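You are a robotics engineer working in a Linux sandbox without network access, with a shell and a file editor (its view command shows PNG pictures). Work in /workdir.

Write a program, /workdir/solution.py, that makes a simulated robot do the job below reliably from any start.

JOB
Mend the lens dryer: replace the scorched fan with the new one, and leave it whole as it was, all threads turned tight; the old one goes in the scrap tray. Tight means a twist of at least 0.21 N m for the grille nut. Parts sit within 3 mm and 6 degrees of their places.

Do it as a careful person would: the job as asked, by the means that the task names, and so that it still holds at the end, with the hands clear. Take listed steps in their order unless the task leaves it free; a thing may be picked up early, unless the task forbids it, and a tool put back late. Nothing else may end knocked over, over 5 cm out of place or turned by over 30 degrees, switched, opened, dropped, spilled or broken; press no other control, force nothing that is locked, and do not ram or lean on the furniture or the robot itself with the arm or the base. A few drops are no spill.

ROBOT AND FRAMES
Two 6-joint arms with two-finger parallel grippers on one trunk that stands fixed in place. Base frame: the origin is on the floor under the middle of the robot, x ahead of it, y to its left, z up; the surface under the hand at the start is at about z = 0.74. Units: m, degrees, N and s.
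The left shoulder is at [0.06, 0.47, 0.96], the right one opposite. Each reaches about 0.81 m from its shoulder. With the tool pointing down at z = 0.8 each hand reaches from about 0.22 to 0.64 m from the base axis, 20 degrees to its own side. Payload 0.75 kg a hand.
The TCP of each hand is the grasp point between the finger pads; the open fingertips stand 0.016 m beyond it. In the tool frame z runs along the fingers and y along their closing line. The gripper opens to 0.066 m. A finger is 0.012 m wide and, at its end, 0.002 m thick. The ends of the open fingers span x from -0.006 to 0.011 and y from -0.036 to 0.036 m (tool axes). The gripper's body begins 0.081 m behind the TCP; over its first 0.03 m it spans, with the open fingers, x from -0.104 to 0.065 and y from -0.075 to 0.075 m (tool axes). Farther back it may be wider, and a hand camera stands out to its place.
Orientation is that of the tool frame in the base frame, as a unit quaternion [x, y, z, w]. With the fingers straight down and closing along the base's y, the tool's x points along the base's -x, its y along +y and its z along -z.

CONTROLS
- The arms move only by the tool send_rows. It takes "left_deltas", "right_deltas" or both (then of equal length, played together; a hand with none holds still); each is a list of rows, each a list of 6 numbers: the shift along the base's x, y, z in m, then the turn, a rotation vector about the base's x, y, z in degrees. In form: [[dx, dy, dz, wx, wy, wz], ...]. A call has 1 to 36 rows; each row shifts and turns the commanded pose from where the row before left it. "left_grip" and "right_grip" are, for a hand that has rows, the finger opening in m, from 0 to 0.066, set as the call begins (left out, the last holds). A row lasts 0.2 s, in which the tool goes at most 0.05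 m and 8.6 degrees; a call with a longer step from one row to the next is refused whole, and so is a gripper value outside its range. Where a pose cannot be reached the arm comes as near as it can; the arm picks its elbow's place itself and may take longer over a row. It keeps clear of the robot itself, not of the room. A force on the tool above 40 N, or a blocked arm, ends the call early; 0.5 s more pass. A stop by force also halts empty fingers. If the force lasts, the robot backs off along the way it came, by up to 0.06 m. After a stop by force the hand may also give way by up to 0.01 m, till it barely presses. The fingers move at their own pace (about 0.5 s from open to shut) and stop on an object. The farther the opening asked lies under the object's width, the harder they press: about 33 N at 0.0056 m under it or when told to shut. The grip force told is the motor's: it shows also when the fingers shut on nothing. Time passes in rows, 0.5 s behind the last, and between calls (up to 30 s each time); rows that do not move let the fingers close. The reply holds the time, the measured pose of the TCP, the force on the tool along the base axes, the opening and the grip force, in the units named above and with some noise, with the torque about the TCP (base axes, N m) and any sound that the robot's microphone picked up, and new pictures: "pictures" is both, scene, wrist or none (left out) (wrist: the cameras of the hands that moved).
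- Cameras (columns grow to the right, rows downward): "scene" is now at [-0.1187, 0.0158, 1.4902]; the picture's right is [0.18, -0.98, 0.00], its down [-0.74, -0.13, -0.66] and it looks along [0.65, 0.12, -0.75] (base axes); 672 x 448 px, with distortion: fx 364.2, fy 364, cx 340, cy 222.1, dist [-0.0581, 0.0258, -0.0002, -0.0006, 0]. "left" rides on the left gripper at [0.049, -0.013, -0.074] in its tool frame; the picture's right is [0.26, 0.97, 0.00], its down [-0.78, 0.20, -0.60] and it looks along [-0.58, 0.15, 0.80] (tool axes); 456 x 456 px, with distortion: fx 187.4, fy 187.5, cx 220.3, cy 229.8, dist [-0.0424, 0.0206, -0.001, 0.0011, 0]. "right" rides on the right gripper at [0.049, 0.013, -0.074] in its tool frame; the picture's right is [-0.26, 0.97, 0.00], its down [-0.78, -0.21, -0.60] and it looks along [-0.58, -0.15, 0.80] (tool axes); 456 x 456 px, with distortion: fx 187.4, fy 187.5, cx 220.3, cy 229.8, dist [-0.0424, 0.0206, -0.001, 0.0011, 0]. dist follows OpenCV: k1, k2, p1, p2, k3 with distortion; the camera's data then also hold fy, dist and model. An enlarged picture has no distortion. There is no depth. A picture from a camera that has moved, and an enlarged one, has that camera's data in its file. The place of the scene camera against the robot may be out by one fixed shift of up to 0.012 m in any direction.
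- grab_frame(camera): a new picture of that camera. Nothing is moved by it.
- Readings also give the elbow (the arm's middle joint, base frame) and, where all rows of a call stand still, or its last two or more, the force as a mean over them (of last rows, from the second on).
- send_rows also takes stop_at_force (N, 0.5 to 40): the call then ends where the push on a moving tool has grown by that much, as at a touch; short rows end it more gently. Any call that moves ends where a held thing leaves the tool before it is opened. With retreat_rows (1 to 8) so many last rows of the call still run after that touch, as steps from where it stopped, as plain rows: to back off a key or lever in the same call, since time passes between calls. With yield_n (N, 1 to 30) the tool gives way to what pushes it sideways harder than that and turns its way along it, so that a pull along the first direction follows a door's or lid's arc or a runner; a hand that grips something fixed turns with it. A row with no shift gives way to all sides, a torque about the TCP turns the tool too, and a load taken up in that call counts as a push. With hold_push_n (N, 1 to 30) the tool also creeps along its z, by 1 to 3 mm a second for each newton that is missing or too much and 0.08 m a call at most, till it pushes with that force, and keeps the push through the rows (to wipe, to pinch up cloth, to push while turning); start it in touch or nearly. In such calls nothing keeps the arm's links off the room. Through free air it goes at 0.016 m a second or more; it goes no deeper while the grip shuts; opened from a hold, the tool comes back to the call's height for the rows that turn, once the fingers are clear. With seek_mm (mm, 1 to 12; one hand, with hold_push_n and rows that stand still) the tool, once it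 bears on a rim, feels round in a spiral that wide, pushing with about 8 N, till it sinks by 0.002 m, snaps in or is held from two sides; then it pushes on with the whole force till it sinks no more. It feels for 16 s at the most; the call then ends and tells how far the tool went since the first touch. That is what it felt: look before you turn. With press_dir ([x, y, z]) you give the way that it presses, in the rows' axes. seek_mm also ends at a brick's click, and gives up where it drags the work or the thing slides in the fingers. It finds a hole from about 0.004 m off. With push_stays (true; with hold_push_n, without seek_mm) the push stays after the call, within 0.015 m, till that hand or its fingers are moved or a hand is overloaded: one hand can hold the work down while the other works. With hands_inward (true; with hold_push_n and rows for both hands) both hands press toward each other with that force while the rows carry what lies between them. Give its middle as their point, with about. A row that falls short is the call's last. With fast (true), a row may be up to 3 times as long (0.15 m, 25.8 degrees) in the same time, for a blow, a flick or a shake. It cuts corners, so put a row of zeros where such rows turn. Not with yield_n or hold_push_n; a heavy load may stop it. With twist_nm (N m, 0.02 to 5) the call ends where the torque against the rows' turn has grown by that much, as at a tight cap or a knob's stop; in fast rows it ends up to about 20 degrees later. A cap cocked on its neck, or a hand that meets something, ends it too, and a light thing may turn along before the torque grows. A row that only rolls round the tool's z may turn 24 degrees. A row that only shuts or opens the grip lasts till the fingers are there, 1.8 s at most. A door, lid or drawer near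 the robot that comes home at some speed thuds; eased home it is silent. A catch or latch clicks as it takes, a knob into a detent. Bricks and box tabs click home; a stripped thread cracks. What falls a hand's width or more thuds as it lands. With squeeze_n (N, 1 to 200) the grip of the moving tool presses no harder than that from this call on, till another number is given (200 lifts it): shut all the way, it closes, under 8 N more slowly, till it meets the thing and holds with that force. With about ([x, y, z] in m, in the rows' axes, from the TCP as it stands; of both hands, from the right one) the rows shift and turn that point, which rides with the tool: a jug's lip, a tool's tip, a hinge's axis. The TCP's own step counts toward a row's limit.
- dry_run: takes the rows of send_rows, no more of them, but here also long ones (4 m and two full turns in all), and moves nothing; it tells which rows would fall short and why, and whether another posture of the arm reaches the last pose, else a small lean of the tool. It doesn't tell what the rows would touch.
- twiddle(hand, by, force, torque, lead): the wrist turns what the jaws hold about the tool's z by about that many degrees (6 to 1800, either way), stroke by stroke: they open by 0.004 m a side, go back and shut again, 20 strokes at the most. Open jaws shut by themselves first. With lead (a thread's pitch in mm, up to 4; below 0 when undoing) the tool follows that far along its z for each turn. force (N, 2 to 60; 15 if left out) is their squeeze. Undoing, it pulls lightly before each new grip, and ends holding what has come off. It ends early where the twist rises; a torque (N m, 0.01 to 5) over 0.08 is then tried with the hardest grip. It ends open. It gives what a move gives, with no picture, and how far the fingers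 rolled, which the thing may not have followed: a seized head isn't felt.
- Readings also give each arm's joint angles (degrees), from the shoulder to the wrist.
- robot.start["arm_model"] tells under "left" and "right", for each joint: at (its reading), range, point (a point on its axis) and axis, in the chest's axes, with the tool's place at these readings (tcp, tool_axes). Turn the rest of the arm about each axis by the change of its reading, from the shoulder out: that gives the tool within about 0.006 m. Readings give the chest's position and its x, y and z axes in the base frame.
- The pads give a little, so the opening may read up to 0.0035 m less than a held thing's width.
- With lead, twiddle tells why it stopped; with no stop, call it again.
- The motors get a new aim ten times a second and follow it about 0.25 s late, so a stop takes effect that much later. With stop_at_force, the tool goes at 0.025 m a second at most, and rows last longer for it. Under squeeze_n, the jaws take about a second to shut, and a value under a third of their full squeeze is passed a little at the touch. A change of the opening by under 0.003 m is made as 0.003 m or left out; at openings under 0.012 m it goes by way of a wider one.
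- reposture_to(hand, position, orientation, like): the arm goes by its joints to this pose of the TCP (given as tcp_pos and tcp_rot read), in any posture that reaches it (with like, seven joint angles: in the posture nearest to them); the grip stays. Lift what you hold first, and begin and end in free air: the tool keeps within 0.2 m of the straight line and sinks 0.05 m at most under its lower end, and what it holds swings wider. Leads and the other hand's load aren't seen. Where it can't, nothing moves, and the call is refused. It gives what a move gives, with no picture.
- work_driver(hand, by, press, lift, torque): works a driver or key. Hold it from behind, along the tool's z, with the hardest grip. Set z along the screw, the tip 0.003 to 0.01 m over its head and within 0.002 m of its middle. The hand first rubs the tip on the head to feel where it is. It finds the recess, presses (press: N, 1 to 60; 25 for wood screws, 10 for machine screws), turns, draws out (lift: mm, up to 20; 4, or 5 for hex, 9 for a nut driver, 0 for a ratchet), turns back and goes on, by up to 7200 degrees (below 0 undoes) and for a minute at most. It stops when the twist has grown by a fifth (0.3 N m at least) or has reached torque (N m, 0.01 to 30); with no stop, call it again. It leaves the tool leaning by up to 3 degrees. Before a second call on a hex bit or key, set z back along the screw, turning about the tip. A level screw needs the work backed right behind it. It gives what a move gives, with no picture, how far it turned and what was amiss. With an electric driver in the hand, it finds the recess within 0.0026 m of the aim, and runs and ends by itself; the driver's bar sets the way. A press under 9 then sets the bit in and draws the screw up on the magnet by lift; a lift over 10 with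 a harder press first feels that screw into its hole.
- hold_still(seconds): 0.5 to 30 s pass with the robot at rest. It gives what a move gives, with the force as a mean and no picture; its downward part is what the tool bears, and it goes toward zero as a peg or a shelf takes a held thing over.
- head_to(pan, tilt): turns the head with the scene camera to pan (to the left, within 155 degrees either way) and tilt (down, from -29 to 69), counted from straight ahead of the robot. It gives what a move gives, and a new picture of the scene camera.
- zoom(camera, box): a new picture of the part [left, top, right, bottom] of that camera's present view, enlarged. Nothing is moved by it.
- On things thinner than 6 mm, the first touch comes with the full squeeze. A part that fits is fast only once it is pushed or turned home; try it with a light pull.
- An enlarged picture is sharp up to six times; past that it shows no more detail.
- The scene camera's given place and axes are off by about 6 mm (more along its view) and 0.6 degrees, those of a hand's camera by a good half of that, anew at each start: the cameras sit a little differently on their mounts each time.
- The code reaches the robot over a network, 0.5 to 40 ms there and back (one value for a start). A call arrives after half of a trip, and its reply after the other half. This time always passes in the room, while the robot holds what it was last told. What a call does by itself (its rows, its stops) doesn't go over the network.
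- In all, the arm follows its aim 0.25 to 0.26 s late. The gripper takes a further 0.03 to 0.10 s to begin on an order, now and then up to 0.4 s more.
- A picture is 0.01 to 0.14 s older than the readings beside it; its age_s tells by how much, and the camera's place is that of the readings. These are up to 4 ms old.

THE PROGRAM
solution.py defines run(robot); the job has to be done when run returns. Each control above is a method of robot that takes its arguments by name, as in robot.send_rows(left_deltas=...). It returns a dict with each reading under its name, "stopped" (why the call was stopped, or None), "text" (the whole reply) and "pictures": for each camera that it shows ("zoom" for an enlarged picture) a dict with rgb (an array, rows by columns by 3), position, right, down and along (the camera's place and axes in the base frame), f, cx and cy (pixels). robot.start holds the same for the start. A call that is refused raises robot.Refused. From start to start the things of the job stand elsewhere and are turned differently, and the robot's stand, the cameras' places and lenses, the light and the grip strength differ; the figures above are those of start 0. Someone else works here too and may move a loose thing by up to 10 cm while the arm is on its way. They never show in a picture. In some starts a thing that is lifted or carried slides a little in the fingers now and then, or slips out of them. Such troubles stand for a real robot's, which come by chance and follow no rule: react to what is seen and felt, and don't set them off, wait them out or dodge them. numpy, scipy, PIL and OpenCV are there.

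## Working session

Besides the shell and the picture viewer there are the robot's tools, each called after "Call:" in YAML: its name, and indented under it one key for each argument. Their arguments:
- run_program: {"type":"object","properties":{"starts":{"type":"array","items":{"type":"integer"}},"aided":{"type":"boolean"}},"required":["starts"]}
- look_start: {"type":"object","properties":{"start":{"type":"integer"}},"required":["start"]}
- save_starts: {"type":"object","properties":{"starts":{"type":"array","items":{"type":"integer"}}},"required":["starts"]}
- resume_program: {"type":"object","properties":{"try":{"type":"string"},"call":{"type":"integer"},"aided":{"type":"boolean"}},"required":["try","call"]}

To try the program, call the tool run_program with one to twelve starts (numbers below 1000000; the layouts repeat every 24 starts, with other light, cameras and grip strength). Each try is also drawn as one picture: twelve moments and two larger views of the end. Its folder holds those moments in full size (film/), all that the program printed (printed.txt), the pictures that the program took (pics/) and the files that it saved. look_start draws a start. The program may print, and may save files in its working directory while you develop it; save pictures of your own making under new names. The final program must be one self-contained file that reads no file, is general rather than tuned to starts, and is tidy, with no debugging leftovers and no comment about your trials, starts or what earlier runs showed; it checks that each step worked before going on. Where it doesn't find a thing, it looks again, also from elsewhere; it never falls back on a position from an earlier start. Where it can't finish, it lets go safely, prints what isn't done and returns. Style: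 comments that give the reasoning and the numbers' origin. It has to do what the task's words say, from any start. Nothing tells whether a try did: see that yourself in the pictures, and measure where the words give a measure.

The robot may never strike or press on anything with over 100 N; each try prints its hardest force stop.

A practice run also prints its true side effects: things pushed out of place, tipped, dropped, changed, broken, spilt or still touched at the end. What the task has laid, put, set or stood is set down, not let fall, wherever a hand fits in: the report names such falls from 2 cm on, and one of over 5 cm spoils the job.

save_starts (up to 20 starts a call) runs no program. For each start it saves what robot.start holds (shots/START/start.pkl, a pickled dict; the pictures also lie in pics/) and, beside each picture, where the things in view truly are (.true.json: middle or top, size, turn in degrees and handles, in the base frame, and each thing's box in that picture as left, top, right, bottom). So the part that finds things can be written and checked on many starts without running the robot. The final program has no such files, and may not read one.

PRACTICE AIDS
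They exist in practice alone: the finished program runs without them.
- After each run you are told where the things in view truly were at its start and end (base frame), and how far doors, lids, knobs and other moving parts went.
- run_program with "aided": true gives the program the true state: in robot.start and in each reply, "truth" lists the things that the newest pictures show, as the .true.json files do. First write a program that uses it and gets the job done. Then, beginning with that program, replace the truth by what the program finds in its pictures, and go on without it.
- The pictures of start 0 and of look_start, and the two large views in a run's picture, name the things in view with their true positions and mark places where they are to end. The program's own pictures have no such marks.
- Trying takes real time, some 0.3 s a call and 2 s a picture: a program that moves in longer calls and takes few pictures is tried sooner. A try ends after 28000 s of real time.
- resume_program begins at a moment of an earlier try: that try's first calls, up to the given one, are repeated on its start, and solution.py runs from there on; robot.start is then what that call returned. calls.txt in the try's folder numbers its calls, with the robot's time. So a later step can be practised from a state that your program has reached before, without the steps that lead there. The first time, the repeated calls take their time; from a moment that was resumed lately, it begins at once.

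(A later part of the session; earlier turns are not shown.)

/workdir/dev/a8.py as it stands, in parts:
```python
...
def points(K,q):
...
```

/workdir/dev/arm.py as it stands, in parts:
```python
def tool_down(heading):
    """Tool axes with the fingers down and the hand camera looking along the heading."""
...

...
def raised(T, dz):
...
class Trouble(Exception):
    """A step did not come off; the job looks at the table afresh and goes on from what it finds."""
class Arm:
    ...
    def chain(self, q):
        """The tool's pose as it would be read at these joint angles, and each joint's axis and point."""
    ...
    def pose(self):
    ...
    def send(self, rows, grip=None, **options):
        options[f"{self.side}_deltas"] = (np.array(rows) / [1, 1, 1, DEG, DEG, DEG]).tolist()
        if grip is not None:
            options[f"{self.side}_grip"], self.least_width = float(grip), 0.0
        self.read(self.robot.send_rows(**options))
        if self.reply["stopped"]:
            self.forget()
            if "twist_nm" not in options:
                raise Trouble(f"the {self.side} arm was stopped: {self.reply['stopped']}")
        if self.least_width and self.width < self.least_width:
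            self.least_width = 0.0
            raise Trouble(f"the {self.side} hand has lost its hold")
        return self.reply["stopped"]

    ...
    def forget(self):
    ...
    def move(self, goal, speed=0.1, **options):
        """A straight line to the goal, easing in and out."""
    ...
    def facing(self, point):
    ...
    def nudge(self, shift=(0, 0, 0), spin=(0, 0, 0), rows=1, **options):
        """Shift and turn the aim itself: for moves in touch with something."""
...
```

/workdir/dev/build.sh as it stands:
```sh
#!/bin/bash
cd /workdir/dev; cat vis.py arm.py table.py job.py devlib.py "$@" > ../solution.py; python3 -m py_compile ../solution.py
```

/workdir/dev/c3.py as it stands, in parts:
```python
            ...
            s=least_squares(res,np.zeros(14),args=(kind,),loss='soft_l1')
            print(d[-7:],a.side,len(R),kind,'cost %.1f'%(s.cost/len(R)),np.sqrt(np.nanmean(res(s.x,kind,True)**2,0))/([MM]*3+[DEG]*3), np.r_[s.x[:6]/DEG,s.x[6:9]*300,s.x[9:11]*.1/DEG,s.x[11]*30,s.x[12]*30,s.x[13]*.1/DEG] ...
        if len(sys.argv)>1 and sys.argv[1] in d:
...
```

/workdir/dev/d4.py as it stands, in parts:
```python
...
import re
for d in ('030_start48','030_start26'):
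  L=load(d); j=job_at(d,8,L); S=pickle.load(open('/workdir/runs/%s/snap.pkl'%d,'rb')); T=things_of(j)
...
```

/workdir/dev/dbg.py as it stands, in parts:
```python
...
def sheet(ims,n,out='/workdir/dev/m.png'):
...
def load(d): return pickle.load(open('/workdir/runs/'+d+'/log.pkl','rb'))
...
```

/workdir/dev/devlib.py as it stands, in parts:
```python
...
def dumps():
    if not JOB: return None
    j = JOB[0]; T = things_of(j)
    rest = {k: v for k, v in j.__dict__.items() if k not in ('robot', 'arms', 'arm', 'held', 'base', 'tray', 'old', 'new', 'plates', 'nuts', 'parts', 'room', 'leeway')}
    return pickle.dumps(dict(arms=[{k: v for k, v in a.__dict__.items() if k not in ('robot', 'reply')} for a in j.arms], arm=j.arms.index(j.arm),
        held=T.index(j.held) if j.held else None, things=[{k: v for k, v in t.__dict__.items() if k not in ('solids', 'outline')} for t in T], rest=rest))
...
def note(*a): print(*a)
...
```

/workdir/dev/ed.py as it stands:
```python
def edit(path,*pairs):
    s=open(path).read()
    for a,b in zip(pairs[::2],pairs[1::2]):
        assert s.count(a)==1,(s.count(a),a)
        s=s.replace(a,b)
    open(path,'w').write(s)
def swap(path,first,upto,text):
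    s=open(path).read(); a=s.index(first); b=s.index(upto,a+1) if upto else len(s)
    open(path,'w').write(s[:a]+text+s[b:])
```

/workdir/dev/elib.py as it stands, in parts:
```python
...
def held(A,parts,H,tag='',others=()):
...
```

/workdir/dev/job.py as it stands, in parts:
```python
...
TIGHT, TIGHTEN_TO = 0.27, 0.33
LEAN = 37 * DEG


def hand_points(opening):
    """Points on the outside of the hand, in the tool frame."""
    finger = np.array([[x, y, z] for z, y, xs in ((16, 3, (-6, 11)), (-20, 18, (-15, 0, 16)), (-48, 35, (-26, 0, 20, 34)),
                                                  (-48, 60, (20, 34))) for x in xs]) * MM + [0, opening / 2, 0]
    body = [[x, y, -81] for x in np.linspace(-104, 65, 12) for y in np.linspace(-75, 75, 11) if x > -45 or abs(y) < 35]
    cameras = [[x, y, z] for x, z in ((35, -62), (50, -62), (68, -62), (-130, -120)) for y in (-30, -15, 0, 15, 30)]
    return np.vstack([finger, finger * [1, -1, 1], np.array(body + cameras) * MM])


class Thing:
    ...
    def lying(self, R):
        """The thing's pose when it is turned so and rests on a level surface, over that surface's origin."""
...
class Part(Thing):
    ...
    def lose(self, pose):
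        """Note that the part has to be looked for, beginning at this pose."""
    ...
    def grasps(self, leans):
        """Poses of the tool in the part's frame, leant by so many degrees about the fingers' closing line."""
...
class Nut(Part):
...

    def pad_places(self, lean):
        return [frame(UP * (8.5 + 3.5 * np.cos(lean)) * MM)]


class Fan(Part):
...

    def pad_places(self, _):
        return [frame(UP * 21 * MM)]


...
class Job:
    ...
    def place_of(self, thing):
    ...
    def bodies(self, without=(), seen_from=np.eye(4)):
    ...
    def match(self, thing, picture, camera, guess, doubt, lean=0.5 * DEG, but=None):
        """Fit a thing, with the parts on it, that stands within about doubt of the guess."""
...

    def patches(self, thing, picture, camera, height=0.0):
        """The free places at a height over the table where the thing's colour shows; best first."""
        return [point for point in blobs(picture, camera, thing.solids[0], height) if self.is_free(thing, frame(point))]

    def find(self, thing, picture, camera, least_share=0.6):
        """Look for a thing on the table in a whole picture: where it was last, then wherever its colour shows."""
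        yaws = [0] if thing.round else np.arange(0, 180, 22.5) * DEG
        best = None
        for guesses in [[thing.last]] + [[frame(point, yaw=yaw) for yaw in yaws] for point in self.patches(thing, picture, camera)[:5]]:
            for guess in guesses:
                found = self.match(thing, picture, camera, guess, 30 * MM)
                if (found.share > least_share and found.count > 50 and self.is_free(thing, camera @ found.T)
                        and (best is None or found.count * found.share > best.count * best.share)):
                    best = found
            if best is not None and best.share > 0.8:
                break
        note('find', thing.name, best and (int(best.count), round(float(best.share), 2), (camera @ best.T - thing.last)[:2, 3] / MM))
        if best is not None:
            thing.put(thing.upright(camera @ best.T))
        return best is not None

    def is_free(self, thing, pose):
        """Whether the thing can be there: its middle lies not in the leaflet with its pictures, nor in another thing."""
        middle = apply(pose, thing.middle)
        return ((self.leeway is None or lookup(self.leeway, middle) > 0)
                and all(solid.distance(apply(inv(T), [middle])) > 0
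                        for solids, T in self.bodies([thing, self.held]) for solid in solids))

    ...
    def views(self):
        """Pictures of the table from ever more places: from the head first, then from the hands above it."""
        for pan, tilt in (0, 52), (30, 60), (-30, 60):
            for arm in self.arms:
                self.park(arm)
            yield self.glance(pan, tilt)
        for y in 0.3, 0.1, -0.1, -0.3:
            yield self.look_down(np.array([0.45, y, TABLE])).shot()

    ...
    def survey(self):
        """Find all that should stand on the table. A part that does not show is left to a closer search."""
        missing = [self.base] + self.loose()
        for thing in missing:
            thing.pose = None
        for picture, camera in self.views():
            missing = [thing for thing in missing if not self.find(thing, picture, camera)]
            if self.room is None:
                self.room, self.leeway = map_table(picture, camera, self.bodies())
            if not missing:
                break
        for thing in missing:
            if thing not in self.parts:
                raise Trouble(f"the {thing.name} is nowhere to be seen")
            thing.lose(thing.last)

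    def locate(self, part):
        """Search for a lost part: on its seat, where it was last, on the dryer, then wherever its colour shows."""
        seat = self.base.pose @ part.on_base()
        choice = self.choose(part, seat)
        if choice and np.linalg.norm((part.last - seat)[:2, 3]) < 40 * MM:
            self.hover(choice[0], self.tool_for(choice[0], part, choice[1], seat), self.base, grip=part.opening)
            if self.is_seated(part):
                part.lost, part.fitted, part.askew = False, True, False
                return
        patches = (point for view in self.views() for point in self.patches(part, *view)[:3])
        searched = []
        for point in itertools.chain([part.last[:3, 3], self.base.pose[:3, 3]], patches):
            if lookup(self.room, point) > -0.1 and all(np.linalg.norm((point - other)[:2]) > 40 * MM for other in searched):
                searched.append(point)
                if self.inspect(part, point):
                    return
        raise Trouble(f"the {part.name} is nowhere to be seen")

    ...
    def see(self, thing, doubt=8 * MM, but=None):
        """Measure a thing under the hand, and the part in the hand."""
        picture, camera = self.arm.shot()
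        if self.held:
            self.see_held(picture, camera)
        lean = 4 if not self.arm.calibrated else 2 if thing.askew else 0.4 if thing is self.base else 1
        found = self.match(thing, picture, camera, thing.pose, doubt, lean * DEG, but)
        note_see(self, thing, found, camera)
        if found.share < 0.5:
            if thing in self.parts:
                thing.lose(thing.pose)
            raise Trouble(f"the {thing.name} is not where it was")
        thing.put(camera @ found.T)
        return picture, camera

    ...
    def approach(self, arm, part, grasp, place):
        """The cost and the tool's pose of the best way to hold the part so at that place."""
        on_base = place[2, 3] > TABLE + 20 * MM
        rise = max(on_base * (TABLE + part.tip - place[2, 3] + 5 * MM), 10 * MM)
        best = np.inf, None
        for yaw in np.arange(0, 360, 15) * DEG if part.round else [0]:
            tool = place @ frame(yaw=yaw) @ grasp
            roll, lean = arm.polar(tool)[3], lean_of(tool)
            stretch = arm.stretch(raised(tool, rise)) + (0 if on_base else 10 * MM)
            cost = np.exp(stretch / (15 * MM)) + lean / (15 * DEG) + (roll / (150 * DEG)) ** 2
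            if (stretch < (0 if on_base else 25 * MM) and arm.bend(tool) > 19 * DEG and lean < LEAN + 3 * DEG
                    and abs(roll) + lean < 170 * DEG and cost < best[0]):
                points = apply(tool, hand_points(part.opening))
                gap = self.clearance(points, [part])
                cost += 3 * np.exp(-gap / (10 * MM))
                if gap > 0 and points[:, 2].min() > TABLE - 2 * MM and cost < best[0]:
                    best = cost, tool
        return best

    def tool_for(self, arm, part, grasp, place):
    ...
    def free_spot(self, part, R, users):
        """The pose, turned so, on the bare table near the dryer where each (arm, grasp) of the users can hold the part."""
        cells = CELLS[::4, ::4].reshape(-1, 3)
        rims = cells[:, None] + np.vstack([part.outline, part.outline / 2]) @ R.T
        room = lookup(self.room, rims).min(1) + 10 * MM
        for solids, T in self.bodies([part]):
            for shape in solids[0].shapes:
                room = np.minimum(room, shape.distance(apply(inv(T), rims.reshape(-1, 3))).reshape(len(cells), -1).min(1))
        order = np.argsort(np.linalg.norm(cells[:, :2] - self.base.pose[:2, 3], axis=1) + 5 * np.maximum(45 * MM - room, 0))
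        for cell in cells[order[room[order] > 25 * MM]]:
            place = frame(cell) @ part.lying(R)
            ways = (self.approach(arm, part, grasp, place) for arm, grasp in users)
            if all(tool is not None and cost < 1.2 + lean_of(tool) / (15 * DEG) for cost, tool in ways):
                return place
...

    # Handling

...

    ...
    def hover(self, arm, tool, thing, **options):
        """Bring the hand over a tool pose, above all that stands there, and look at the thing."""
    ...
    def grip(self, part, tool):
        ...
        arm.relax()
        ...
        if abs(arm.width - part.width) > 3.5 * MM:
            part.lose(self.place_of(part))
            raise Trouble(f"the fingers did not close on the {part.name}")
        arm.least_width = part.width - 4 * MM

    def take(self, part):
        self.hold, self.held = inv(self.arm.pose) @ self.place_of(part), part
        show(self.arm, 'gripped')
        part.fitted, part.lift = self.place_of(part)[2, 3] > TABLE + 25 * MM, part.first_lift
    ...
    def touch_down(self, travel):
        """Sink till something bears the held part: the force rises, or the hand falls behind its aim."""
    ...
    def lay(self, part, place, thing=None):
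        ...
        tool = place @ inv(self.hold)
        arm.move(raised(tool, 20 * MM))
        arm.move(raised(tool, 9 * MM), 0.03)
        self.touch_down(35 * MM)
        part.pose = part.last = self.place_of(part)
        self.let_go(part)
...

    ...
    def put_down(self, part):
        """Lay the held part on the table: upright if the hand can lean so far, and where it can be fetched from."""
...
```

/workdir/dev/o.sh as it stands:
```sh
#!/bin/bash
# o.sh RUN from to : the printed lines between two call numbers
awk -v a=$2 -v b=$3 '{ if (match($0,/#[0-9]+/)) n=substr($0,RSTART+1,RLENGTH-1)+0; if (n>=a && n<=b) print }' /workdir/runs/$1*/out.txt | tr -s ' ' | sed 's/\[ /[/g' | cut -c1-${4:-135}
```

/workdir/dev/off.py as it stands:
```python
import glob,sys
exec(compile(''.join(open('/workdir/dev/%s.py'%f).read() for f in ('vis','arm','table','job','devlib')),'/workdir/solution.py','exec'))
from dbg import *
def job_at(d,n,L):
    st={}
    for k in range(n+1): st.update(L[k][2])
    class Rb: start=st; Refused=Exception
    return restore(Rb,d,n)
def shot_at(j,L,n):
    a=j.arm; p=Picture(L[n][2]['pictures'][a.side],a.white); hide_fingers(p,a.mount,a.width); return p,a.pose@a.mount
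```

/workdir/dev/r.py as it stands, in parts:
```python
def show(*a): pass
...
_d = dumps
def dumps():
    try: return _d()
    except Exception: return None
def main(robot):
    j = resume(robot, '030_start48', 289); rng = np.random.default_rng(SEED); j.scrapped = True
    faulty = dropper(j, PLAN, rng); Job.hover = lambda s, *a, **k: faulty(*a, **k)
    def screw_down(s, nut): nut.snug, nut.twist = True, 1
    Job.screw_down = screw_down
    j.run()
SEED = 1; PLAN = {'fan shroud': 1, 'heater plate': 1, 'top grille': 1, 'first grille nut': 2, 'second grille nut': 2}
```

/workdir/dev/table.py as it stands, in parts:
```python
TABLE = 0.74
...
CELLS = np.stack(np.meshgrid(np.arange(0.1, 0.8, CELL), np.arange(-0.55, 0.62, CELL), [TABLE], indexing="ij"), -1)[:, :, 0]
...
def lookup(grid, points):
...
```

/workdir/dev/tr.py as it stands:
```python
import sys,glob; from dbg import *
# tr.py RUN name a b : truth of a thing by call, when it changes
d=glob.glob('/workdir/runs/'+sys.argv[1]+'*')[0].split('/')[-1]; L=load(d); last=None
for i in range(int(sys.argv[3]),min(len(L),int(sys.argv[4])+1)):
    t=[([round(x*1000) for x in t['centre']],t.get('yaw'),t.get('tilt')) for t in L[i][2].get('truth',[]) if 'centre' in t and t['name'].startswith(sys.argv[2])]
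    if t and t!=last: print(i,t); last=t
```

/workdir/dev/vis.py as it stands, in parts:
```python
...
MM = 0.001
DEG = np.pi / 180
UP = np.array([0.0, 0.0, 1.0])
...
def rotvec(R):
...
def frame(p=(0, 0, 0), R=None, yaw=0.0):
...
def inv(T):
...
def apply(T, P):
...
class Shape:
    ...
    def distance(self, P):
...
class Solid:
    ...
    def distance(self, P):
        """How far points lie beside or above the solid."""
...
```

View /workdir/dev/m.png

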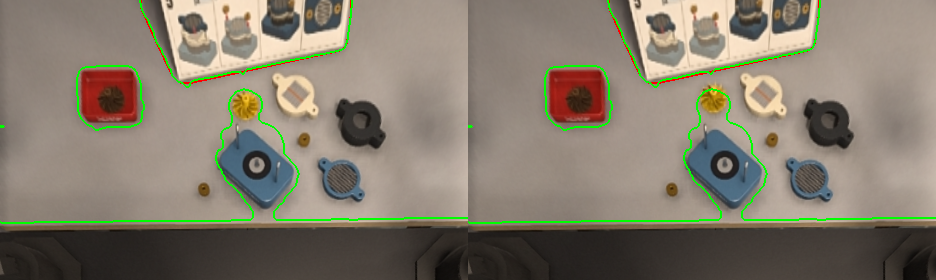

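```bash
cd /workdir/dev; python3 - <<'E'
from ed import *
edit('job.py','lookup(self.leeway, middle) > 0)','lookup(self.leeway, middle) > 10 * MM)',
'''    def pad_places(self, _):
        return [frame(UP * 21 * MM)]''','''    def pad_places(self, lean):
        back = 7 * MM * max(np.sin(lean), 0)
        return [frame([back, 0, 21 * MM + back])]''',
'''            missing = [thing for thing in missing if not self.find(thing, picture, camera)]
''','''            missing = [thing for thing in missing if not self.find(thing, picture, camera, self.least_share(thing) + 0.1)]
''','''camera, least_share=0.6):''','''camera, least_share):''','''        if found.share < 0.5:
            if thing in''','''        if found.share < self.least_share(thing):
            if thing in''','''    def patches(self''','''    def least_share(self, thing):
        """The share of a thing's edges that has to show. A lost part may hide much of the dryer."""
        return 0.25 if thing is self.base and any(part.lost for part in self.parts) else 0.5

    def patches(self''','''            self.hover(choice[0], self.tool_for(choice[0], part, choice[1], seat), self.base, grip=part.opening)
''','''            self.hover(choice[0], self.tool_for(choice[0], part, choice[1], seat), None, grip=part.opening)
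''')
edit('r.py',"'fan shroud': 1, 'heater plate': 1, 'top grille': 1, ","")
edit('r.py',"""    def screw_down(s, nut): nut.snug, nut.twist = True, 1
""","""    def screw_down(s, nut): nut.snug, nut.twist = True, 1
    class Tries(list):
        def count(s, x): return len(s) // 7
    j.tries = Tries()
""","'first grille nut': 2, 'second grille nut': 2","'first grille nut': 3, 'second grille nut': 3","""    try: return _d()
""","""    try:
        j = JOB[0]; t, j.tries = j.tries, []
        try: return _d()
        finally: j.tries = t
""")
E
./build.sh r.py
```

```text
(no output)
```

Call:
resume_program:
  try: "030_start48"
  call: 289
  aided: true

```text
start 48: the program ran to its end; ended at 1157 s after 326 calls; force stops 0; side effects: ld nut1 on the floor; ld nut0 was dropped, not set down; ld nut1 was dropped, not set down; picture: runs/035_start48/film.png
truly, at the start (base frame, m): dryer base middle [0.358, -0.028, 0.795], turned -138.0 degrees; new fan middle [0.529, 0.003, 0.752], turned -34.0 degrees; fan shroud middle [0.358, -0.028, 0.794], turned -138.0 degrees; heater plate middle [0.358, -0.028, 0.815], turned -138.0 degrees; top grille middle [0.358, -0.028, 0.83], turned -138.0 degrees; grille nut middle [0.403, 0.012, 0.845], turned -138.0 degrees; grille nut middle [0.313, -0.068, 0.845], turned -138.0 degrees; scrap top [0.547, 0.34, 0.744], turned -90.0 degrees; leaflet middle [0.73, -0.019, 0.873], turned -79.0 degrees
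truly, at the end (base frame, m): dryer base middle [0.356, -0.022, 0.795], turned -132.0 degrees; fan shroud middle [0.356, -0.022, 0.794], turned -132.0 degrees; heater plate middle [0.355, -0.022, 0.815], turned -132.0 degrees; top grille middle [0.356, -0.022, 0.83], turned -132.0 degrees; grille nut middle [0.278, 0.119, 0.753], turned 108.0 degrees; scorched fan middle [0.545, 0.339, 0.756], turned -43.0 degrees; scrap top [0.547, 0.34, 0.744], turned -90.0 degrees; yellow show sunglasses left temple middle [0.42, -0.671, 0.767], turned to -0.0 degrees (shut 88.0, open 0.0); show sunglasses middle [0.347, -0.74, 0.762], turned -90.0 degrees; scrap tray middle [0.547, 0.34, 0.752], turned -90.0 degrees; yellow show sunglasses right temple middle [0.423, -0.809, 0.767], turned to 0.0 degrees (shut 88.0, open 0.0); season sign middle [0.542, -0.74, 0.767], turned -90.0 degrees; teal show sunglasses left temple middle [0.37, -0.846, 0.766], turned to -0.0 degrees (shut 88.0, open 0.0)
truly, parts that move: yellow show sunglasses left temple turns from 88 (shut) to 0 (open) degrees: -0 at the start, -0 to -0 on the way, -0 at the end; yellow show sunglasses right temple turns from 88 (shut) to 0 (open) degrees: 0 at the start, 0 to 0 on the way, 0 at the end; teal show sunglasses left temple turns from 88 (shut) to 0 (open) degrees: -0 at the start, -0 to -0 on the way, -0 at the end
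```

```bash
cd /workdir/dev; ./o.sh 035 0 9999 140 | grep -v -E 'see (dryer|fan|heater|top)|^find|held|TROUBLE' | head -90
```

```text
#291 STEP bring new fan t428
 #293 see new fan 0.97/128 [531.1 4.3 -1.1] y-25.8 tilt [0.2 -0.3] true [529.0 3.0 752.0] y-34.0 t0
 #295 see new fan 0.81/101 [531.6 3.1 -0.3] y-25.8 tilt [0.4 -0.5] true [529.0 3.0 752.0] y-34.0 t0
 lift 0.45 cant -0.0 (0.79) [-0.1 0.1] new fan
#325 STEP bring fan shroud t467
 lift 0.73 cant 0.4 (0.99) [0.1 -0.1] fan shroud
#352 STEP bring heater plate t499
 lift -0.77 cant -1.7 (0.97) [-0.4 -0.0] heater plate
#380 STEP bring top grille t527
 lift 1.14 cant 0.8 (0.99) [0.2 -0.2] top grille
#430 STEP bring first grille nut t573
 #432 see first grille nut 0.91/148 [439.4 -141.8 0.0] y32.6 tilt [-0.1 -0.1] true [437.0 -142.0 747.0] y109.0 t0
 #434 see first grille nut 0.94/143 [439.0 -141.7 0.3] y32.6 tilt [-0.2 -0.1] true [437.0 -142.0 747.0] y109.0 t0
Looking afresh, since DROPPED.
#450 STEP locate first grille nut t597
 lift 0.43 cant 0.0 (0.04) [0.0 -0.0] first grille nut
 confirm 72 0.82/124 0.97/150
 facing 0.97 step [10.3 12.3 14.8]
 #456 located first grille nut [404.4 -122.9 746.1] axis [-3.3 -3.0 -99.9] True true [402.0 -123.0 747.0] y-53.0 t180
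#456 STEP pick_up first grille nut t628
 #459 see first grille nut 0.91/153 [404.0 -122.4 15.4] y-0.6 tilt [0.3 -0.7] true [402.0 -123.0 747.0] y-53.0 t180
#462 STEP put_down first grille nut t642
 #470 !! send_rows: heard: thud
 #471 !! send_rows: heard: thud
#471 STEP locate first grille nut t657
 confirm 37 0.79/119 0.70/81
 facing 0.71 step [2.3 3.1 8.2]
 #476 located first grille nut [317.2 109.3 760.4] axis [-66.1 45.3 59.8] True true [317.0 109.0 747.0] y128.0 t0
#476 STEP pick_up first grille nut t692
 #479 see first grille nut 0.65/48 [324.5 105.0 11.9] y53.5 tilt [-47.8 31.6] true [317.0 109.0 747.0] y128.0 t0
Looking afresh, since the fingers met something on their way to the first grille nut.
#497 STEP pick_up first grille nut t730
 #501 see first grille nut 0.66/100 [325.9 104.7 10.7] y44.7 tilt [-48.4 30.6] true [317.0 109.0 747.0] y128.0 t0
#511 STEP put_down first grille nut t748
#522 STEP locate first grille nut t763
 confirm 102 1.00/152 0.99/155
 facing 0.98 step [2.2 2.5 3.1]
 #526 located first grille nut [286.7 77.8 749.5] axis [-2.3 -0.3 100.0] False true [285.0 76.0 747.0] y179.0 t0
#526 STEP locate second grille nut t792
 confirm 72 0.94/122 0.85/45
 facing -0.09 step [0.8 1.3 2.1]
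 #530 located second grille nut [285.2 76.2 755.6] axis [35.2 93.6 1.8] True true [285.0 76.0 747.0] y179.0 t0
#530 STEP pick_up second grille nut t824
 #533 see second grille nut 0.91/74 [282.1 66.8 8.7] y160.5 tilt [19.5 53.9] true [285.0 76.0 747.0] y179.0 t0
#542 STEP put_down second grille nut t843
#553 STEP locate second grille nut t861
 confirm 125 1.00/152 0.96/150
 facing 0.98 step [1.9 2.4 2.9]
 #557 located second grille nut [354.2 122.0 749.3] axis [-2.1 -1.5 100.0] False true [353.0 120.0 747.0] y-37.0 t0
#557 STEP bring first grille nut t896
 #560 see first grille nut 0.12/18 [259.4 80.0 0.1] y6.5 tilt [-0.0 -0.0] true [353.0 120.0 747.0] y-37.0 t0
Looking afresh, since the first grille nut is not where it was.
#566 STEP locate first grille nut t926
 confirm 35 0.80/135 0.55/65
 facing 0.51 step [2.3 4.3 14.0]
 #570 located first grille nut [346.4 118.4 786.9] axis [-78.3 51.5 34.9] True true [353.0 120.0 747.0] y-37.0 t0
#570 STEP pick_up first grille nut t956
 #573 see first grille nut 0.33/44 [355.0 116.8 38.0] y-17.1 tilt [-44.9 29.2] true [353.0 120.0 747.0] y-37.0 t0
Looking afresh, since the first grille nut is not where it was.
#579 STEP locate first grille nut t970
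 confirm 49 0.78/118 0.92/133
 facing 1.00 step [2.4 3.2 3.6]
 #583 located first grille nut [351.8 120.7 765.4] axis [-23.7 -8.4 96.8] True true [353.0 120.0 747.0] y-37.0 t0
#583 STEP pick_up first grille nut t998
 #586 see first grille nut 0.83/95 [355.2 122.5 4.7] y-29.7 tilt [-13.4 -4.4] true [353.0 120.0 747.0] y-37.0 t0
#590 STEP put_down first grille nut t1012
Looking afresh, since there is no room to lay the first grille nut down.
 #599 !! send_rows: heard: thud
#602 STEP put_down first grille nut t1058
Looking afresh, since there is no room to lay the first grille nut down.
#608 STEP put_down first grille nut t1094
Looking afresh, since there is no room to lay the first grille nut down.
#613 STEP put_down first grille nut t1126
Looking afresh, since there is no room to lay the first grille nut down.
#614 END t1126 False
```

```bash
cd /workdir/dev; python3 calls.py 035 458 471 | cut -c1-150; python3 tr.py 035 'grille nut' 456 473; ./o.sh 035 462 471 | grep held; python3 calls.py 035 589 599 | cut -c1-150 | grep send; python3 - <<'E'
from dbg import *
L=load('035_start48')
ks=[i for i in range(457,471) if L[i][0]=='grab_frame']
ims=[list(L[i][2]['pictures'].values())[0]['rgb'] for i in ks]
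k=[i for i in range(462,470) if L[i][0]=='head_to'][0]; ims.append(cv2.resize(L[k][2]['pictures']['scene']['rgb'][110:338,280:508],None,fx=2,fy=2))
sheet(ims,3)
E
```

```text
458 send r t638.5 7 [   3.9    0.7 -111.5    0.1   -0.2   -0.4]  [ 406.2 -131.5  781.5] F [-4.8, -2.2, 2.1] T [-0.06, 0.07, -0.02] w50.1 q6 -118.9 
459 grab_frame r
460 send r t640.2 5 [ -1.1   5.2 -20.3  -0.6  -0.6   0.4]  [ 409.4 -130.3  762.4] F [-6.1, -3.9, 4.3] T [-0.05, 0.1, -0.05] w49.9 q6 -119.6 
461 send r t640.9 1 [ 3.4 -1.6  4.7  0.3 -0.4 -0.4]  [ 410.2 -129.7  762.4] F [-1.1, -0.4, 0.2] T [-0.03, 0.06, -0.02] w50.1 q6 -119.8 
462 send r t641.9 1 [0. 0. 0. 0. 0. 0.] {'grip': 0.0} [ 410.3 -129.7  762.5] F [-1.3, -1.0, 1.4] T [0.02, 0.09, -0.01] w27.6 q6 -119.8 
463 head_to {'pan': 0, 'tilt': 52}
464 send r t650.1 30 [-139.4  176.8  122.2  -47.7  -54.9   13.3]  [277.5  48.5 888.5] F [0.7, 1.4, 1.6] T [-0.12, 0.05, 0.05] w27.6 q6 -54.9 
465 grab_frame r
466 send r t651.9 7 [   3.8    3.2 -104.     0.6   -0.6   -1.2]  [277.4  46.4 820. ] F [0.5, 0.7, 5.6] T [0.32, 0.66, 0.33] w27.6 q6 -48.8 
467 send r t652.9 10 [  2.8  -3.9 -48.2  -0.7  -0.1  -0.6]  [277.4  46.4 819.9] F [0.8, -1.7, 6.4] T [0.44, 0.77, 0.24] w27.6 q6 -48.8 
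468 send r t653.6 1 [-0.2 -1.  -3.6 -0.1  0.  -0. ]  [277.4  46.4 819.9] F [0.4, -2.1, 6.8] T [0.45, 0.85, 0.25] w27.6 q6 -48.8 
469 send r t654.4 1 [-0.2 -1.  -3.6 -0.1  0.  -0. ]  [277.3  46.4 819.9] F [0.0, -1.9, 6.3] T [0.43, 0.84, 0.25] w27.6 q6 -48.8 
470 send r t655.7 1 [0. 0. 0. 0. 0. 0.] {'grip': 0.05} [277.3  46.3 820.2] F [-1.3, -4.7, 1.4] T [0.36, 0.28, 0.2] w49.7 q6 -48.8 
471 send r t657.1 4 [ 0.8 10.3 63.2  1.1 -0.   0.4]  [278.3  50.6 860.1] F [0.6, -0.2, -4.1] T [0.13, -0.08, -0.01] w49.7 q6 -54.0 
456 [([317, 109, 747], 128.0, 0), ([402, -123, 747], -53.0, 180)]
462 [([317, 109, 747], 128.0, 0), ([404, -123, 748], -52.0, 179)]
464 [([317, 109, 747], 128.0, 0), ([284, 49, 880], -56.0, 106)]
466 [([317, 109, 747], 128.0, 0), ([284, 48, 811], -57.0, 106)]
470 [([317, 109, 747], 128.0, 0), ([66, 113, 156], 66.0, 96)]
471 [([317, 109, 747], 128.0, 0), ([-235, 188, 10], 135.0, 7)]
472 [([317, 109, 747], 128.0, 0), ([-234, 188, 7], 135.0, 0)]
 #465 held first grille nut 0.69/68 pad at [-0.2 -0.8 -0.3] [0.6 -0.4 -0.4] org [-2.9 0.3 8.2] ax [34.4 -0.8]
589 send l t1010.5 1 [ 0.7 -6.4  5.1 -0.8 -0.5 -0.4]  [349.  119.1 764.5] F [1.2, -0.3, -0.3] T [0.1, 0.03, -0.02] w50.1 q6 17.8 
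590 send l t1011.5 1 [0. 0. 0. 0. 0. 0.] {'grip': 0.0} [349.2 119.5 764.6] F [-1.6, 2.0, 0.4] T [-0.12, 0.03, -0.05] w27.0 q6 17.8 
592 send l t1041.6 1 [0. 0. 0. 0. 0. 0.]  [349.3 118.6 765. ] F [0.3, 0.6, 0.1] T [-0.02, 0.02, -0.01] w26.8 q6 17.9 
593 send l t1044.2 10 [  0.5  -1.1 182.4  -1.3  -0.8  -0.3]  [350.1 117.9 935. ] F [0.5, 1.0, -4.9] T [-0.07, -0.1, 0.04] w26.8 q6 8.3 
595 send l t1047.8 11 [-53.6 357.5  44.6  -9.8  11.3  58.5]  [299.  472.5 997.5] F [6.0, -0.6, 1.4] T [0.06, -0.11, 0.01] w26.8 q6 3.9 
599 send l t1056.4 8 [ 140.8 -168.3  -56.2    0.2   -0.5  -23.7] {'grip': 0.066} [434.4 307.9 938.5] F [-6.8, 2.9, -0.5] T [-0.01, 0.1, -0.05] w65.8 q
```

View /workdir/dev/m.png

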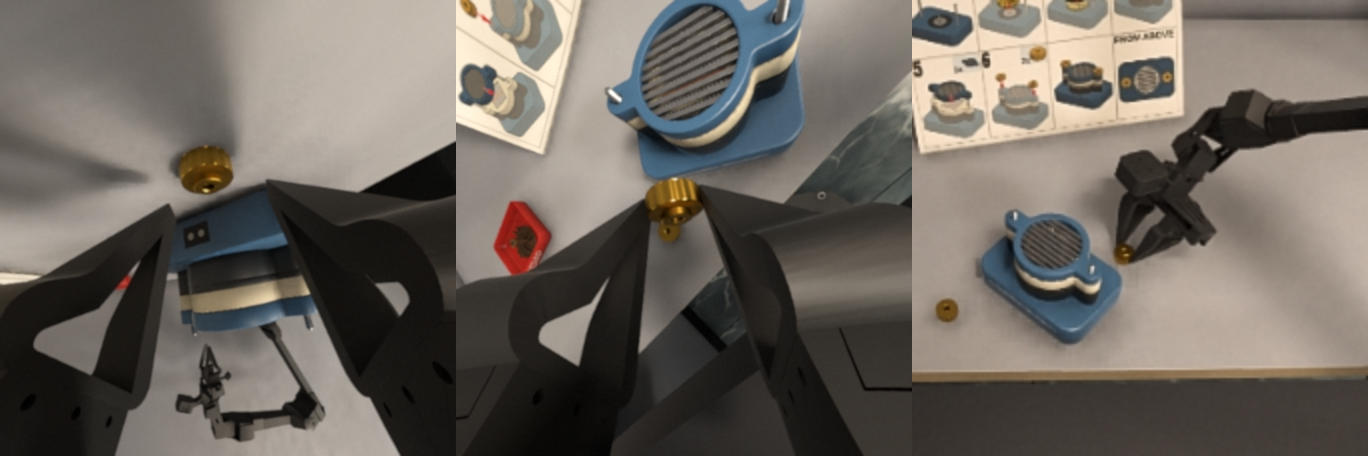

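```bash
cd /workdir/dev; python3 - <<'E'
from ed import *
edit('job.py','''    return np.vstack([finger, finger * [1, -1, 1], np.array(body + cameras) * MM])''','''    wrist = [[x, y, z] for z in range(-110, -240, -25) for x in (-45, -15, 15, 45) for y in (-45, -15, 15, 45)]
    return np.vstack([finger, finger * [1, -1, 1], np.array(body + cameras + wrist) * MM])''',
'''((35, -62), (50, -62), (68, -62), (-130, -120))''','''((35, -62), (50, -62), (68, -62), (80, -95), (-130, -120))''',
'''        return ((self.leeway is None or lookup(self.leeway, middle) > 10 * MM)
                and all(solid.distance(apply(inv(T), [middle])) > 0
                        for solids, T in self.bodies([thing, self.held]) for solid in solids))
''','''        for solids, T in self.bodies([thing, self.held]):
            local = apply(inv(T), [middle])
            twin = solids is thing.solids and solids[0].shapes[0].distance(local) < 8 * MM
            if twin or any(solid.distance(local) < 0 for solid in solids):
                return False
        return self.leeway is None or lookup(self.leeway, middle) > 10 * MM
''','''        for y in 0.3, 0.1, -0.1, -0.3:
''','''        for y in [] if self.held else [0.3, 0.1, -0.1, -0.3]:
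''','''        cells = CELLS[::4, ::4].reshape(-1, 3)''','''        cells = CELLS[::5, ::5].reshape(-1, 3)''',
'''        arm.move(raised(tool, 20 * MM))
        arm.move(raised(tool, 9 * MM), 0.03)
        self.touch_down(35 * MM)
''','''        too_high = lambda height: arm.pose[2, 3] > tool[2, 3] + height
        arm.move(raised(tool, 20 * MM))
        if not too_high(35 * MM):
            arm.move(raised(tool, 9 * MM), 0.03)
            self.touch_down(35 * MM)
        note('      laid at %.1f' % ((arm.pose[2, 3] - tool[2, 3]) / MM))
        if too_high(10 * MM):
            self.room = np.minimum(self.room, np.linalg.norm(CELLS - place[:3, 3], axis=-1) - 20 * MM)
            raise Trouble(f"something is in the way where the {part.name} was to lie")
''','''            part.lose(self.place_of(part))
            self.held = None
        if not self.held:
            arm.nudge(grip=min(max(arm.width, 16 * MM) + 20 * MM, 50 * MM))
''','''            part.lose(self.place_of(part))
            self.held = None
        if self.held:
            arm.least_width = part.width - 4 * MM
        else:
            arm.nudge(grip=min(max(arm.width, 16 * MM) + 20 * MM, 50 * MM))
''')
swap('job.py','        order = np.argsort(np.linalg.norm(cells','    # Handling','''        remote = (np.linalg.norm(cells[:, :2] - self.base.pose[:2, 3], axis=1) + 5 * np.maximum(45 * MM - room, 0)) / (40 * MM)
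        best = np.inf, None
        for k in np.argsort(remote):
            if room[k] > 20 * MM and remote[k] < best[0]:
                place = frame(cells[k]) @ part.lying(R)
                cost = remote[k] + sum(self.approach(arm, part, grasp, place)[0] for arm, grasp in users)
                if cost < best[0]:
                    best = cost, place
        if best[1] is None:
            raise Trouble(f"there is no room to lay the {part.name} down")
        return best[1]

''')
E
cat > d5.py <<'E'
from off import *
import off
off.note=lambda *a:None
for d,ns in (('035_start48',(462,590)),('030_start48',(91,182,207,232,257)),('030_start26',(81,167,191,219,246))):
    L=load(d)
    for n in ns:
        j=job_at(d,n,L); j.held.fitted=j.held.askew=False; j.loose=lambda:[]; j.glance=lambda:None; t0=time.time()
        def lay(part,place): 
            c,t=j.approach(j.arm,part,inv(j.hold),place); print(d,n,part.name,j.arm.side,place[:3,3]/MM,'cost %.1f'%c,t[:3,2],'%.0fs'%(time.time()-t0))
        j.lay=lay; j.put_down(j.held)
E
python3 d5.py; ./build.sh r.py
```

```text
Traceback (most recent call last):
  File "/workdir/dev/d5.py", line 7, in <module>
    j=job_at(d,n,L); j.held.fitted=j.held.askew=False; j.loose=lambda:[]; j.glance=lambda:None; t0=time.time()
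  File "/workdir/dev/off.py", line 8, in job_at
    return restore(Rb,d,n)
  File "/workdir/solution.py", line 1567, in restore
    return ' true %s y%s t%s' % (np.array(ts[0]['centre']) * 1000, ts[0].get('yaw'), ts[0].get('tilt')) if ts else ''
                     ^^^^^^^^^^^^^^^^^^
TypeError: a bytes-like object is required, not 'NoneType'
```

```bash
cd /workdir/dev; sed -i "s/if k not in ('robot', 'reply')}/if k not in ('robot', 'reply', 'lens', 'play')}/" devlib.py; sed -i "s/('035_start48',(462,590)),//" d5.py; cat >> d5.py <<'E'
d='030_start48'; L=load(d); n=456
for arm in 0,1:
  for lean in 143,-143,70:
    j=job_at(d,n,L); j.arm=j.arms[arm]; j.held=j.nuts[0]; j.hold=inv(j.held.grasps([lean])[0]); j.loose=lambda:[]; j.glance=lambda:None; t0=time.time(); j.lay=lay; j.put_down(j.held)
E
python3 d5.py; ./build.sh r.py
```

```text
030_start48 91 second grille nut left [312.5 112.5 740.0] cost 0.6 [-0.0 -0.0 -1.0] 1s
030_start48 182 first grille nut right [ 412.5 -162.5  740.0] cost 0.2 [ 0.0 -0.0 -1.0] 1s
030_start48 207 top grille right [ 337.5 -225.0  740.0] cost 0.0 [-0.0 -0.0 -1.0] 0s
030_start48 232 heater plate right [ 550.0 -125.0  740.0] cost 0.3 [-0.0 -0.0 -1.0] 0s
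030_start48 257 fan shroud right [ 487.5 -275.0  740.0] cost 0.1 [ 0.0  0.0 -1.0] 0s
030_start26 81 first grille nut right [450.0 -87.5 740.0] cost 0.2 [ 0.0 -0.0 -1.0] 0s
030_start26 167 second grille nut left [300.0 175.0 740.0] cost 0.3 [-0.0  0.0 -1.0] 1s
030_start26 191 top grille right [ 487.5 -100.0  740.0] cost 0.2 [-0.0 -0.0 -1.0] 0s
030_start26 219 heater plate right [ 412.5 -275.0  740.0] cost 0.1 [-0.0  0.0 -1.0] 0s
030_start26 246 fan shroud right [ 300.0 -275.0  740.0] cost 0.1 [ 0.0 -0.0 -1.0] 0s
030_start48 456 first grille nut left [393.7 128.8 757.5] cost 3.0 [-0.5 -0.3 -0.8] 2s
030_start48 456 first grille nut left [393.7 128.8 757.5] cost 2.9 [-0.5 -0.3 -0.8] 2s
030_start48 456 first grille nut left [403.5 127.2 747.5] cost 3.0 [-0.4 -0.5 -0.8] 2s
030_start48 456 first grille nut right [281.4  54.0 757.5] cost 3.7 [ 0.6 -0.2 -0.8] 3s
030_start48 456 first grille nut right [281.4  54.0 757.5] cost 3.3 [ 0.6 -0.2 -0.8] 2s
030_start48 456 first grille nut right [284.1  52.3 747.5] cost 3.2 [ 0.6 -0.1 -0.8] 3s
```

```bash
cd /workdir/dev; python3 - <<'E'
from off import *
L=load('035_start48')
np.set_printoptions(precision=2)
for i in (462,464,466,467,469,470,471):
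    o=L[i][2]; R=Rotation.from_quat(o['right_tcp_rot']).as_matrix(); print(i,o['right_joint angles'],o['right_elbow'],R[:,2],R[:,0],o['right_tcp_pos'])
print(L[467][2]['text'][-300:][:200] if 'truth' not in L[467][2]['text'] else [l for l in L[467][2]['text'].split('\n') if not l.startswith(('left','right','truth'))])
E
ls ../runs/035_start48/film | head -20
```

```text
462 [29.7, 45.4, 0.0, 88.4, 47.2, 56.6, -119.8] [0.282, -0.344, 1.128] [-0.30  0.53 -0.79] [ 0.38 -0.69 -0.61] [0.4103, -0.1297, 0.7625]
464 [79.4, 52.6, 0.0, 46.4, -36.5, 88.9, -54.9] [0.1102, -0.2, 1.095] [ 0.56 -0.21 -0.80] [ 0.56 -0.61  0.56] [0.2775, 0.0485, 0.8885]
466 [79.5, 57.4, 0.0, 50.7, -37.0, 82.0, -48.8] [0.112, -0.19, 1.0722] [ 0.57 -0.22 -0.80] [ 0.55 -0.61  0.56] [0.2774, 0.0464, 0.82]
467 [79.5, 57.4, 0.0, 50.7, -37.0, 82.0, -48.8] [0.112, -0.19, 1.0722] [ 0.57 -0.22 -0.80] [ 0.55 -0.61  0.56] [0.2774, 0.0464, 0.8199]
469 [79.5, 57.4, 0.0, 50.7, -37.0, 82.0, -48.8] [0.112, -0.19, 1.0722] [ 0.57 -0.22 -0.80] [ 0.55 -0.61  0.56] [0.2773, 0.0464, 0.8199]
470 [79.5, 57.4, 0.0, 50.6, -37.0, 82.1, -48.8] [0.112, -0.19, 1.0722] [ 0.56 -0.22 -0.80] [ 0.55 -0.62  0.56] [0.2773, 0.0463, 0.8202]
471 [79.5, 56.7, 0.0, 44.2, -36.7, 88.8, -54.0] [0.1122, -0.1909, 1.0752] [ 0.56 -0.24 -0.79] [ 0.55 -0.60  0.58] [0.2783, 0.0506, 0.8601]
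ched as far as the arm can: row 2 (row 2: the arm would meet the robot's body; short by 0.005 m and 0.0 degrees)
right joints allow a turn about the tool's z of: [30.0, 0.0]
chest position: [-0.0, -0.
00_423s.png
01_478s.png
02_561s.png
03_637s.png
04_710s.png
05_749s.png
06_835s.png
07_927s.png
08_1049s.png
09_1060s.png
10_1127s.png
11_1157s.png
```

```bash
cd /workdir/dev; python3 - <<'E'
from off import *
import re,collections
L=load('035_start48')
for i in (464,466,467,468): print(i,[l for l in L[i][2]['text'].split('\n') if l.startswith('right') and not re.match(r'right_\w+( angles)?:',l)])
print([k for k in L[467][2] if k.startswith('right')])
for d in ('029_start26','029_start40','029_start48','029_start51','030_start26','030_start48','034_start48'):
    C=collections.defaultdict(list)
    for i,(n,k,o) in enumerate(load(d)):
        for l in o.get('text','').split('\n'):
            if l.startswith(('left','right')) and not re.match(r'(left|right)_\w+( angles)?:',l): C[re.sub(r'[-\d.]+,? ?','',l)[:110]].append(i)
    print(d,{k:(len(v),v[:4]) for k,v in C.items()})
E
```

```text
464 ["right joints allow a turn about the tool's z of: [230.0, -120.0]"]
466 ["right hand out of reach, approached as far as the arm can: row 5 (row 5: the arm would meet the robot's body; short by 0.013 m and 0.0 degrees)", "right joints allow a turn about the tool's z of: [30.0, 0.0]"]
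467 ["right hand out of reach, approached as far as the arm can: row 2 (row 2: the arm would meet the robot's body; short by 0.005 m and 0.0 degrees)", "right joints allow a turn about the tool's z of: [30.0, 0.0]"]
468 ["right hand out of reach, approached as far as the arm can: row 1 (row 1: the arm would meet the robot's body; short by 0.004 m and 0.0 degrees)", "right joints allow a turn about the tool's z of: [30.0, 0.0]"]
['right_tcp_pos', 'right_tcp_rot', 'right_contact_force', 'right_torque', 'right_width', 'right_gripper_force', 'right_joint angles', 'right_elbow', 'right hand out of reach, approached as far as the arm can', "right joints allow a turn about the tool's z of"]
029_start26 {"left joints allow a turn about the tool's z of: []": (99, [1, 4, 6, 96]), "right joints allow a turn about the tool's z of: []": (226, [2, 7, 9, 12]), 'left_mean force: []': (61, [12, 13, 28, 30]), 'right_mean force: []': (61, [12, 13, 28, 30])}
029_start40 {"left joints allow a turn about the tool's z of: []": (929, [1, 4, 6, 10]), "right joints allow a turn about the tool's z of: []": (25, [2, 7, 9, 311]), 'left_mean force: []': (126, [20, 22, 35, 37]), 'right_mean force: []': (126, [20, 22, 35, 37])}
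029_start48 {"left joints allow a turn about the tool's z of: []": (77, [1, 4, 6, 10]), "right joints allow a turn about the tool's z of: []": (93, [2, 7, 9, 98]), 'left_mean force: []': (40, [21, 23, 30, 32]), 'right_mean force: []': (40, [21, 23, 30, 32])}
029_start51 {"left joints allow a turn about the tool's z of: []": (3, [1, 4, 6]), "right joints allow a turn about the tool's z of: []": (39, [2, 7, 9, 12]), 'left_mean force: []': (14, [12, 13, 21, 22]), 'right_mean force: []': (14, [12, 13, 21, 22])}
030_start26 {"left joints allow a turn about the tool's z of: []": (120, [1, 4, 6, 92]), "right joints allow a turn about the tool's z of: []": (246, [2, 7, 9, 11]), 'left_mean force: []': (55, [18, 20, 25, 27]), 'right_mean force: []': (55, [18, 20, 25, 27])}
030_start48 {"left joints allow a turn about the tool's z of: []": (247, [1, 4, 6, 10]), "right joints allow a turn about the tool's z of: []": (305, [2, 7, 9, 102]), 'left_mean force: []': (84, [23, 25, 34, 36]), 'right_mean force: []': (84, [23, 25, 34, 36])}
034_start48 {"left joints allow a turn about the tool's z of: []": (72, [0, 290, 292, 294]), 'left_mean force: []': (23, [301, 302, 303, 321]), 'right_mean force: []': (23, [301, 302, 303, 321]), "right joints allow a turn about the tool's z of: []": (95, [360, 362, 364, 365])}
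```

```bash
cd /workdir/dev; python3 - <<'E'
from off import *
import re,collections
for d in sorted(glob.glob('/workdir/runs/02[4-9]*')):
    try: L=load(d.split('/')[-1])
    except Exception: continue
    C=[]; lo=9
    for i,(n,k,o) in enumerate(L):
        for l in o.get('text','').split('\n'):
            if 'out of reach' in l: C.append((i,l[-70:]))
        for h in 'left','right':
            if h+'_deltas' in k and abs(np.sum(k[h+'_deltas'],0)[5])>250: lo=min(lo,o[h+'_tcp_pos'][0])
    print(d[-11:],lo,len(C),C[:1])
E
```

```text
024_start26 0.3092 0 []
025_start26 0.2988 0 []
026_start26 0.3044 0 []
027_start26 0.3042 0 []
028_start26 9 0 []
028_start29 9 0 []
029_start26 0.3093 0 []
029_start40 0.3125 0 []
029_start48 0.313 0 []
029_start51 9 0 []
```

```bash
cd /workdir/dev; python3 - <<'E'
import json,glob
from ed import *
R=[]
for s in range(24):
    P=set()
    for f in glob.glob('/workdir/shots/%d/pics/*.true.json'%s):
        J=json.load(open(f)); J=J if isinstance(J,list) else J.get('things',J)
        P|={tuple(t['centre'][:2]) for t in J if t['name']=='grille nut'}
    if P: R.append((min(P),s))
print(sorted(R)[:6])
edit('arm.py','''        if self.least_width and''','''        if f"{self.side} hand out of reach" in self.reply["text"]:
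            self.forget()
            raise Trouble(f"the {self.side} hand did not get where it was sent")
        if self.least_width and''')
edit('job.py','''if gap > 0 and points[:, 2].min() > TABLE - 2 * MM and cost''','''if gap > 0 and points[:, 2].min() > TABLE - 2 * MM and points[:, 0].min() > TRUNK and cost''','LEAN = 37 * DEG\n','LEAN = 37 * DEG\nTRUNK = 0.15\n')
edit('r.py',"""    faulty = dropper""","""    a = j.arms[0]
    for y in 0, 0.1:
      for x in 0.22, 0.24, 0.26, 0.28:
        T = a.chain(a.aim)[0]; p = np.array([x, y, 0.86]); R = tool_down(a.facing(p))
        rows = [np.r_[p - T[:3, 3], rotvec(R @ T[:3, :3].T) / DEG].tolist()] + [[0, 0, 0, 0, 0, 20]] * 8 + [[0, 0, 0, 0, 0, -20]] * 16
        print(x, y, robot._r.dry_run(left_deltas=rows)['text'][:200].replace('\\n', ' '))
    faulty = dropper""")
E
./build.sh r.py
```

```text
[((0.3, 0.078), 22), ((0.311, -0.037), 2), ((0.313, -0.068), 0), ((0.315, 0.039), 14), ((0.321, 0.081), 9), ((0.322, -0.01), 8)]
```

Call:
resume_program:
  try: "030_start48"
  call: 289
  aided: true

```text
start 48: the program ran to its end; ended at 1344 s after 538 calls; force stops 0; side effects: ld nut0 was dropped, not set down; ld nut1 was dropped, not set down; picture: runs/036_start48/film.png
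truly, at the start (base frame, m): dryer base middle [0.358, -0.028, 0.795], turned -138.0 degrees; new fan middle [0.529, 0.003, 0.752], turned -34.0 degrees; fan shroud middle [0.358, -0.028, 0.794], turned -138.0 degrees; heater plate middle [0.358, -0.028, 0.815], turned -138.0 degrees; top grille middle [0.358, -0.028, 0.83], turned -138.0 degrees; grille nut middle [0.403, 0.012, 0.845], turned -138.0 degrees; grille nut middle [0.313, -0.068, 0.845], turned -138.0 degrees; scrap top [0.547, 0.34, 0.744], turned -90.0 degrees; leaflet middle [0.73, -0.019, 0.873], turned -79.0 degrees
truly, at the end (base frame, m): dryer base middle [0.356, -0.022, 0.795], turned -132.0 degrees; fan shroud middle [0.356, -0.021, 0.794], turned -132.0 degrees; heater plate middle [0.356, -0.021, 0.815], turned -132.0 degrees; top grille middle [0.356, -0.022, 0.83], turned -131.0 degrees; grille nut middle [0.396, 0.023, 0.851], turned -19.0 degrees; grille nut middle [0.316, -0.067, 0.851], turned 143.0 degrees; scorched fan middle [0.545, 0.339, 0.756], turned -43.0 degrees; scrap top [0.547, 0.34, 0.744], turned -90.0 degrees; yellow show sunglasses left temple middle [0.42, -0.671, 0.767], turned to -0.0 degrees (shut 88.0, open 0.0); show sunglasses middle [0.347, -0.74, 0.762], turned -90.0 degrees; scrap tray middle [0.547, 0.34, 0.752], turned -90.0 degrees; yellow show sunglasses right temple middle [0.423, -0.809, 0.767], turned to 0.0 degrees (shut 88.0, open 0.0); season sign middle [0.542, -0.74, 0.767], turned -90.0 degrees; teal show sunglasses left temple middle [0.37, -0.846, 0.766], turned to -0.0 degrees (shut 88.0, open 0.0)
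truly, parts that move: yellow show sunglasses left temple turns from 88 (shut) to 0 (open) degrees: -0 at the start, -0 to -0 on the way, -0 at the end; yellow show sunglasses right temple turns from 88 (shut) to 0 (open) degrees: 0 at the start, 0 to 0 on the way, 0 at the end; teal show sunglasses left temple turns from 88 (shut) to 0 (open) degrees: -0 at the start, -0 to -0 on the way, -0 at the end
```

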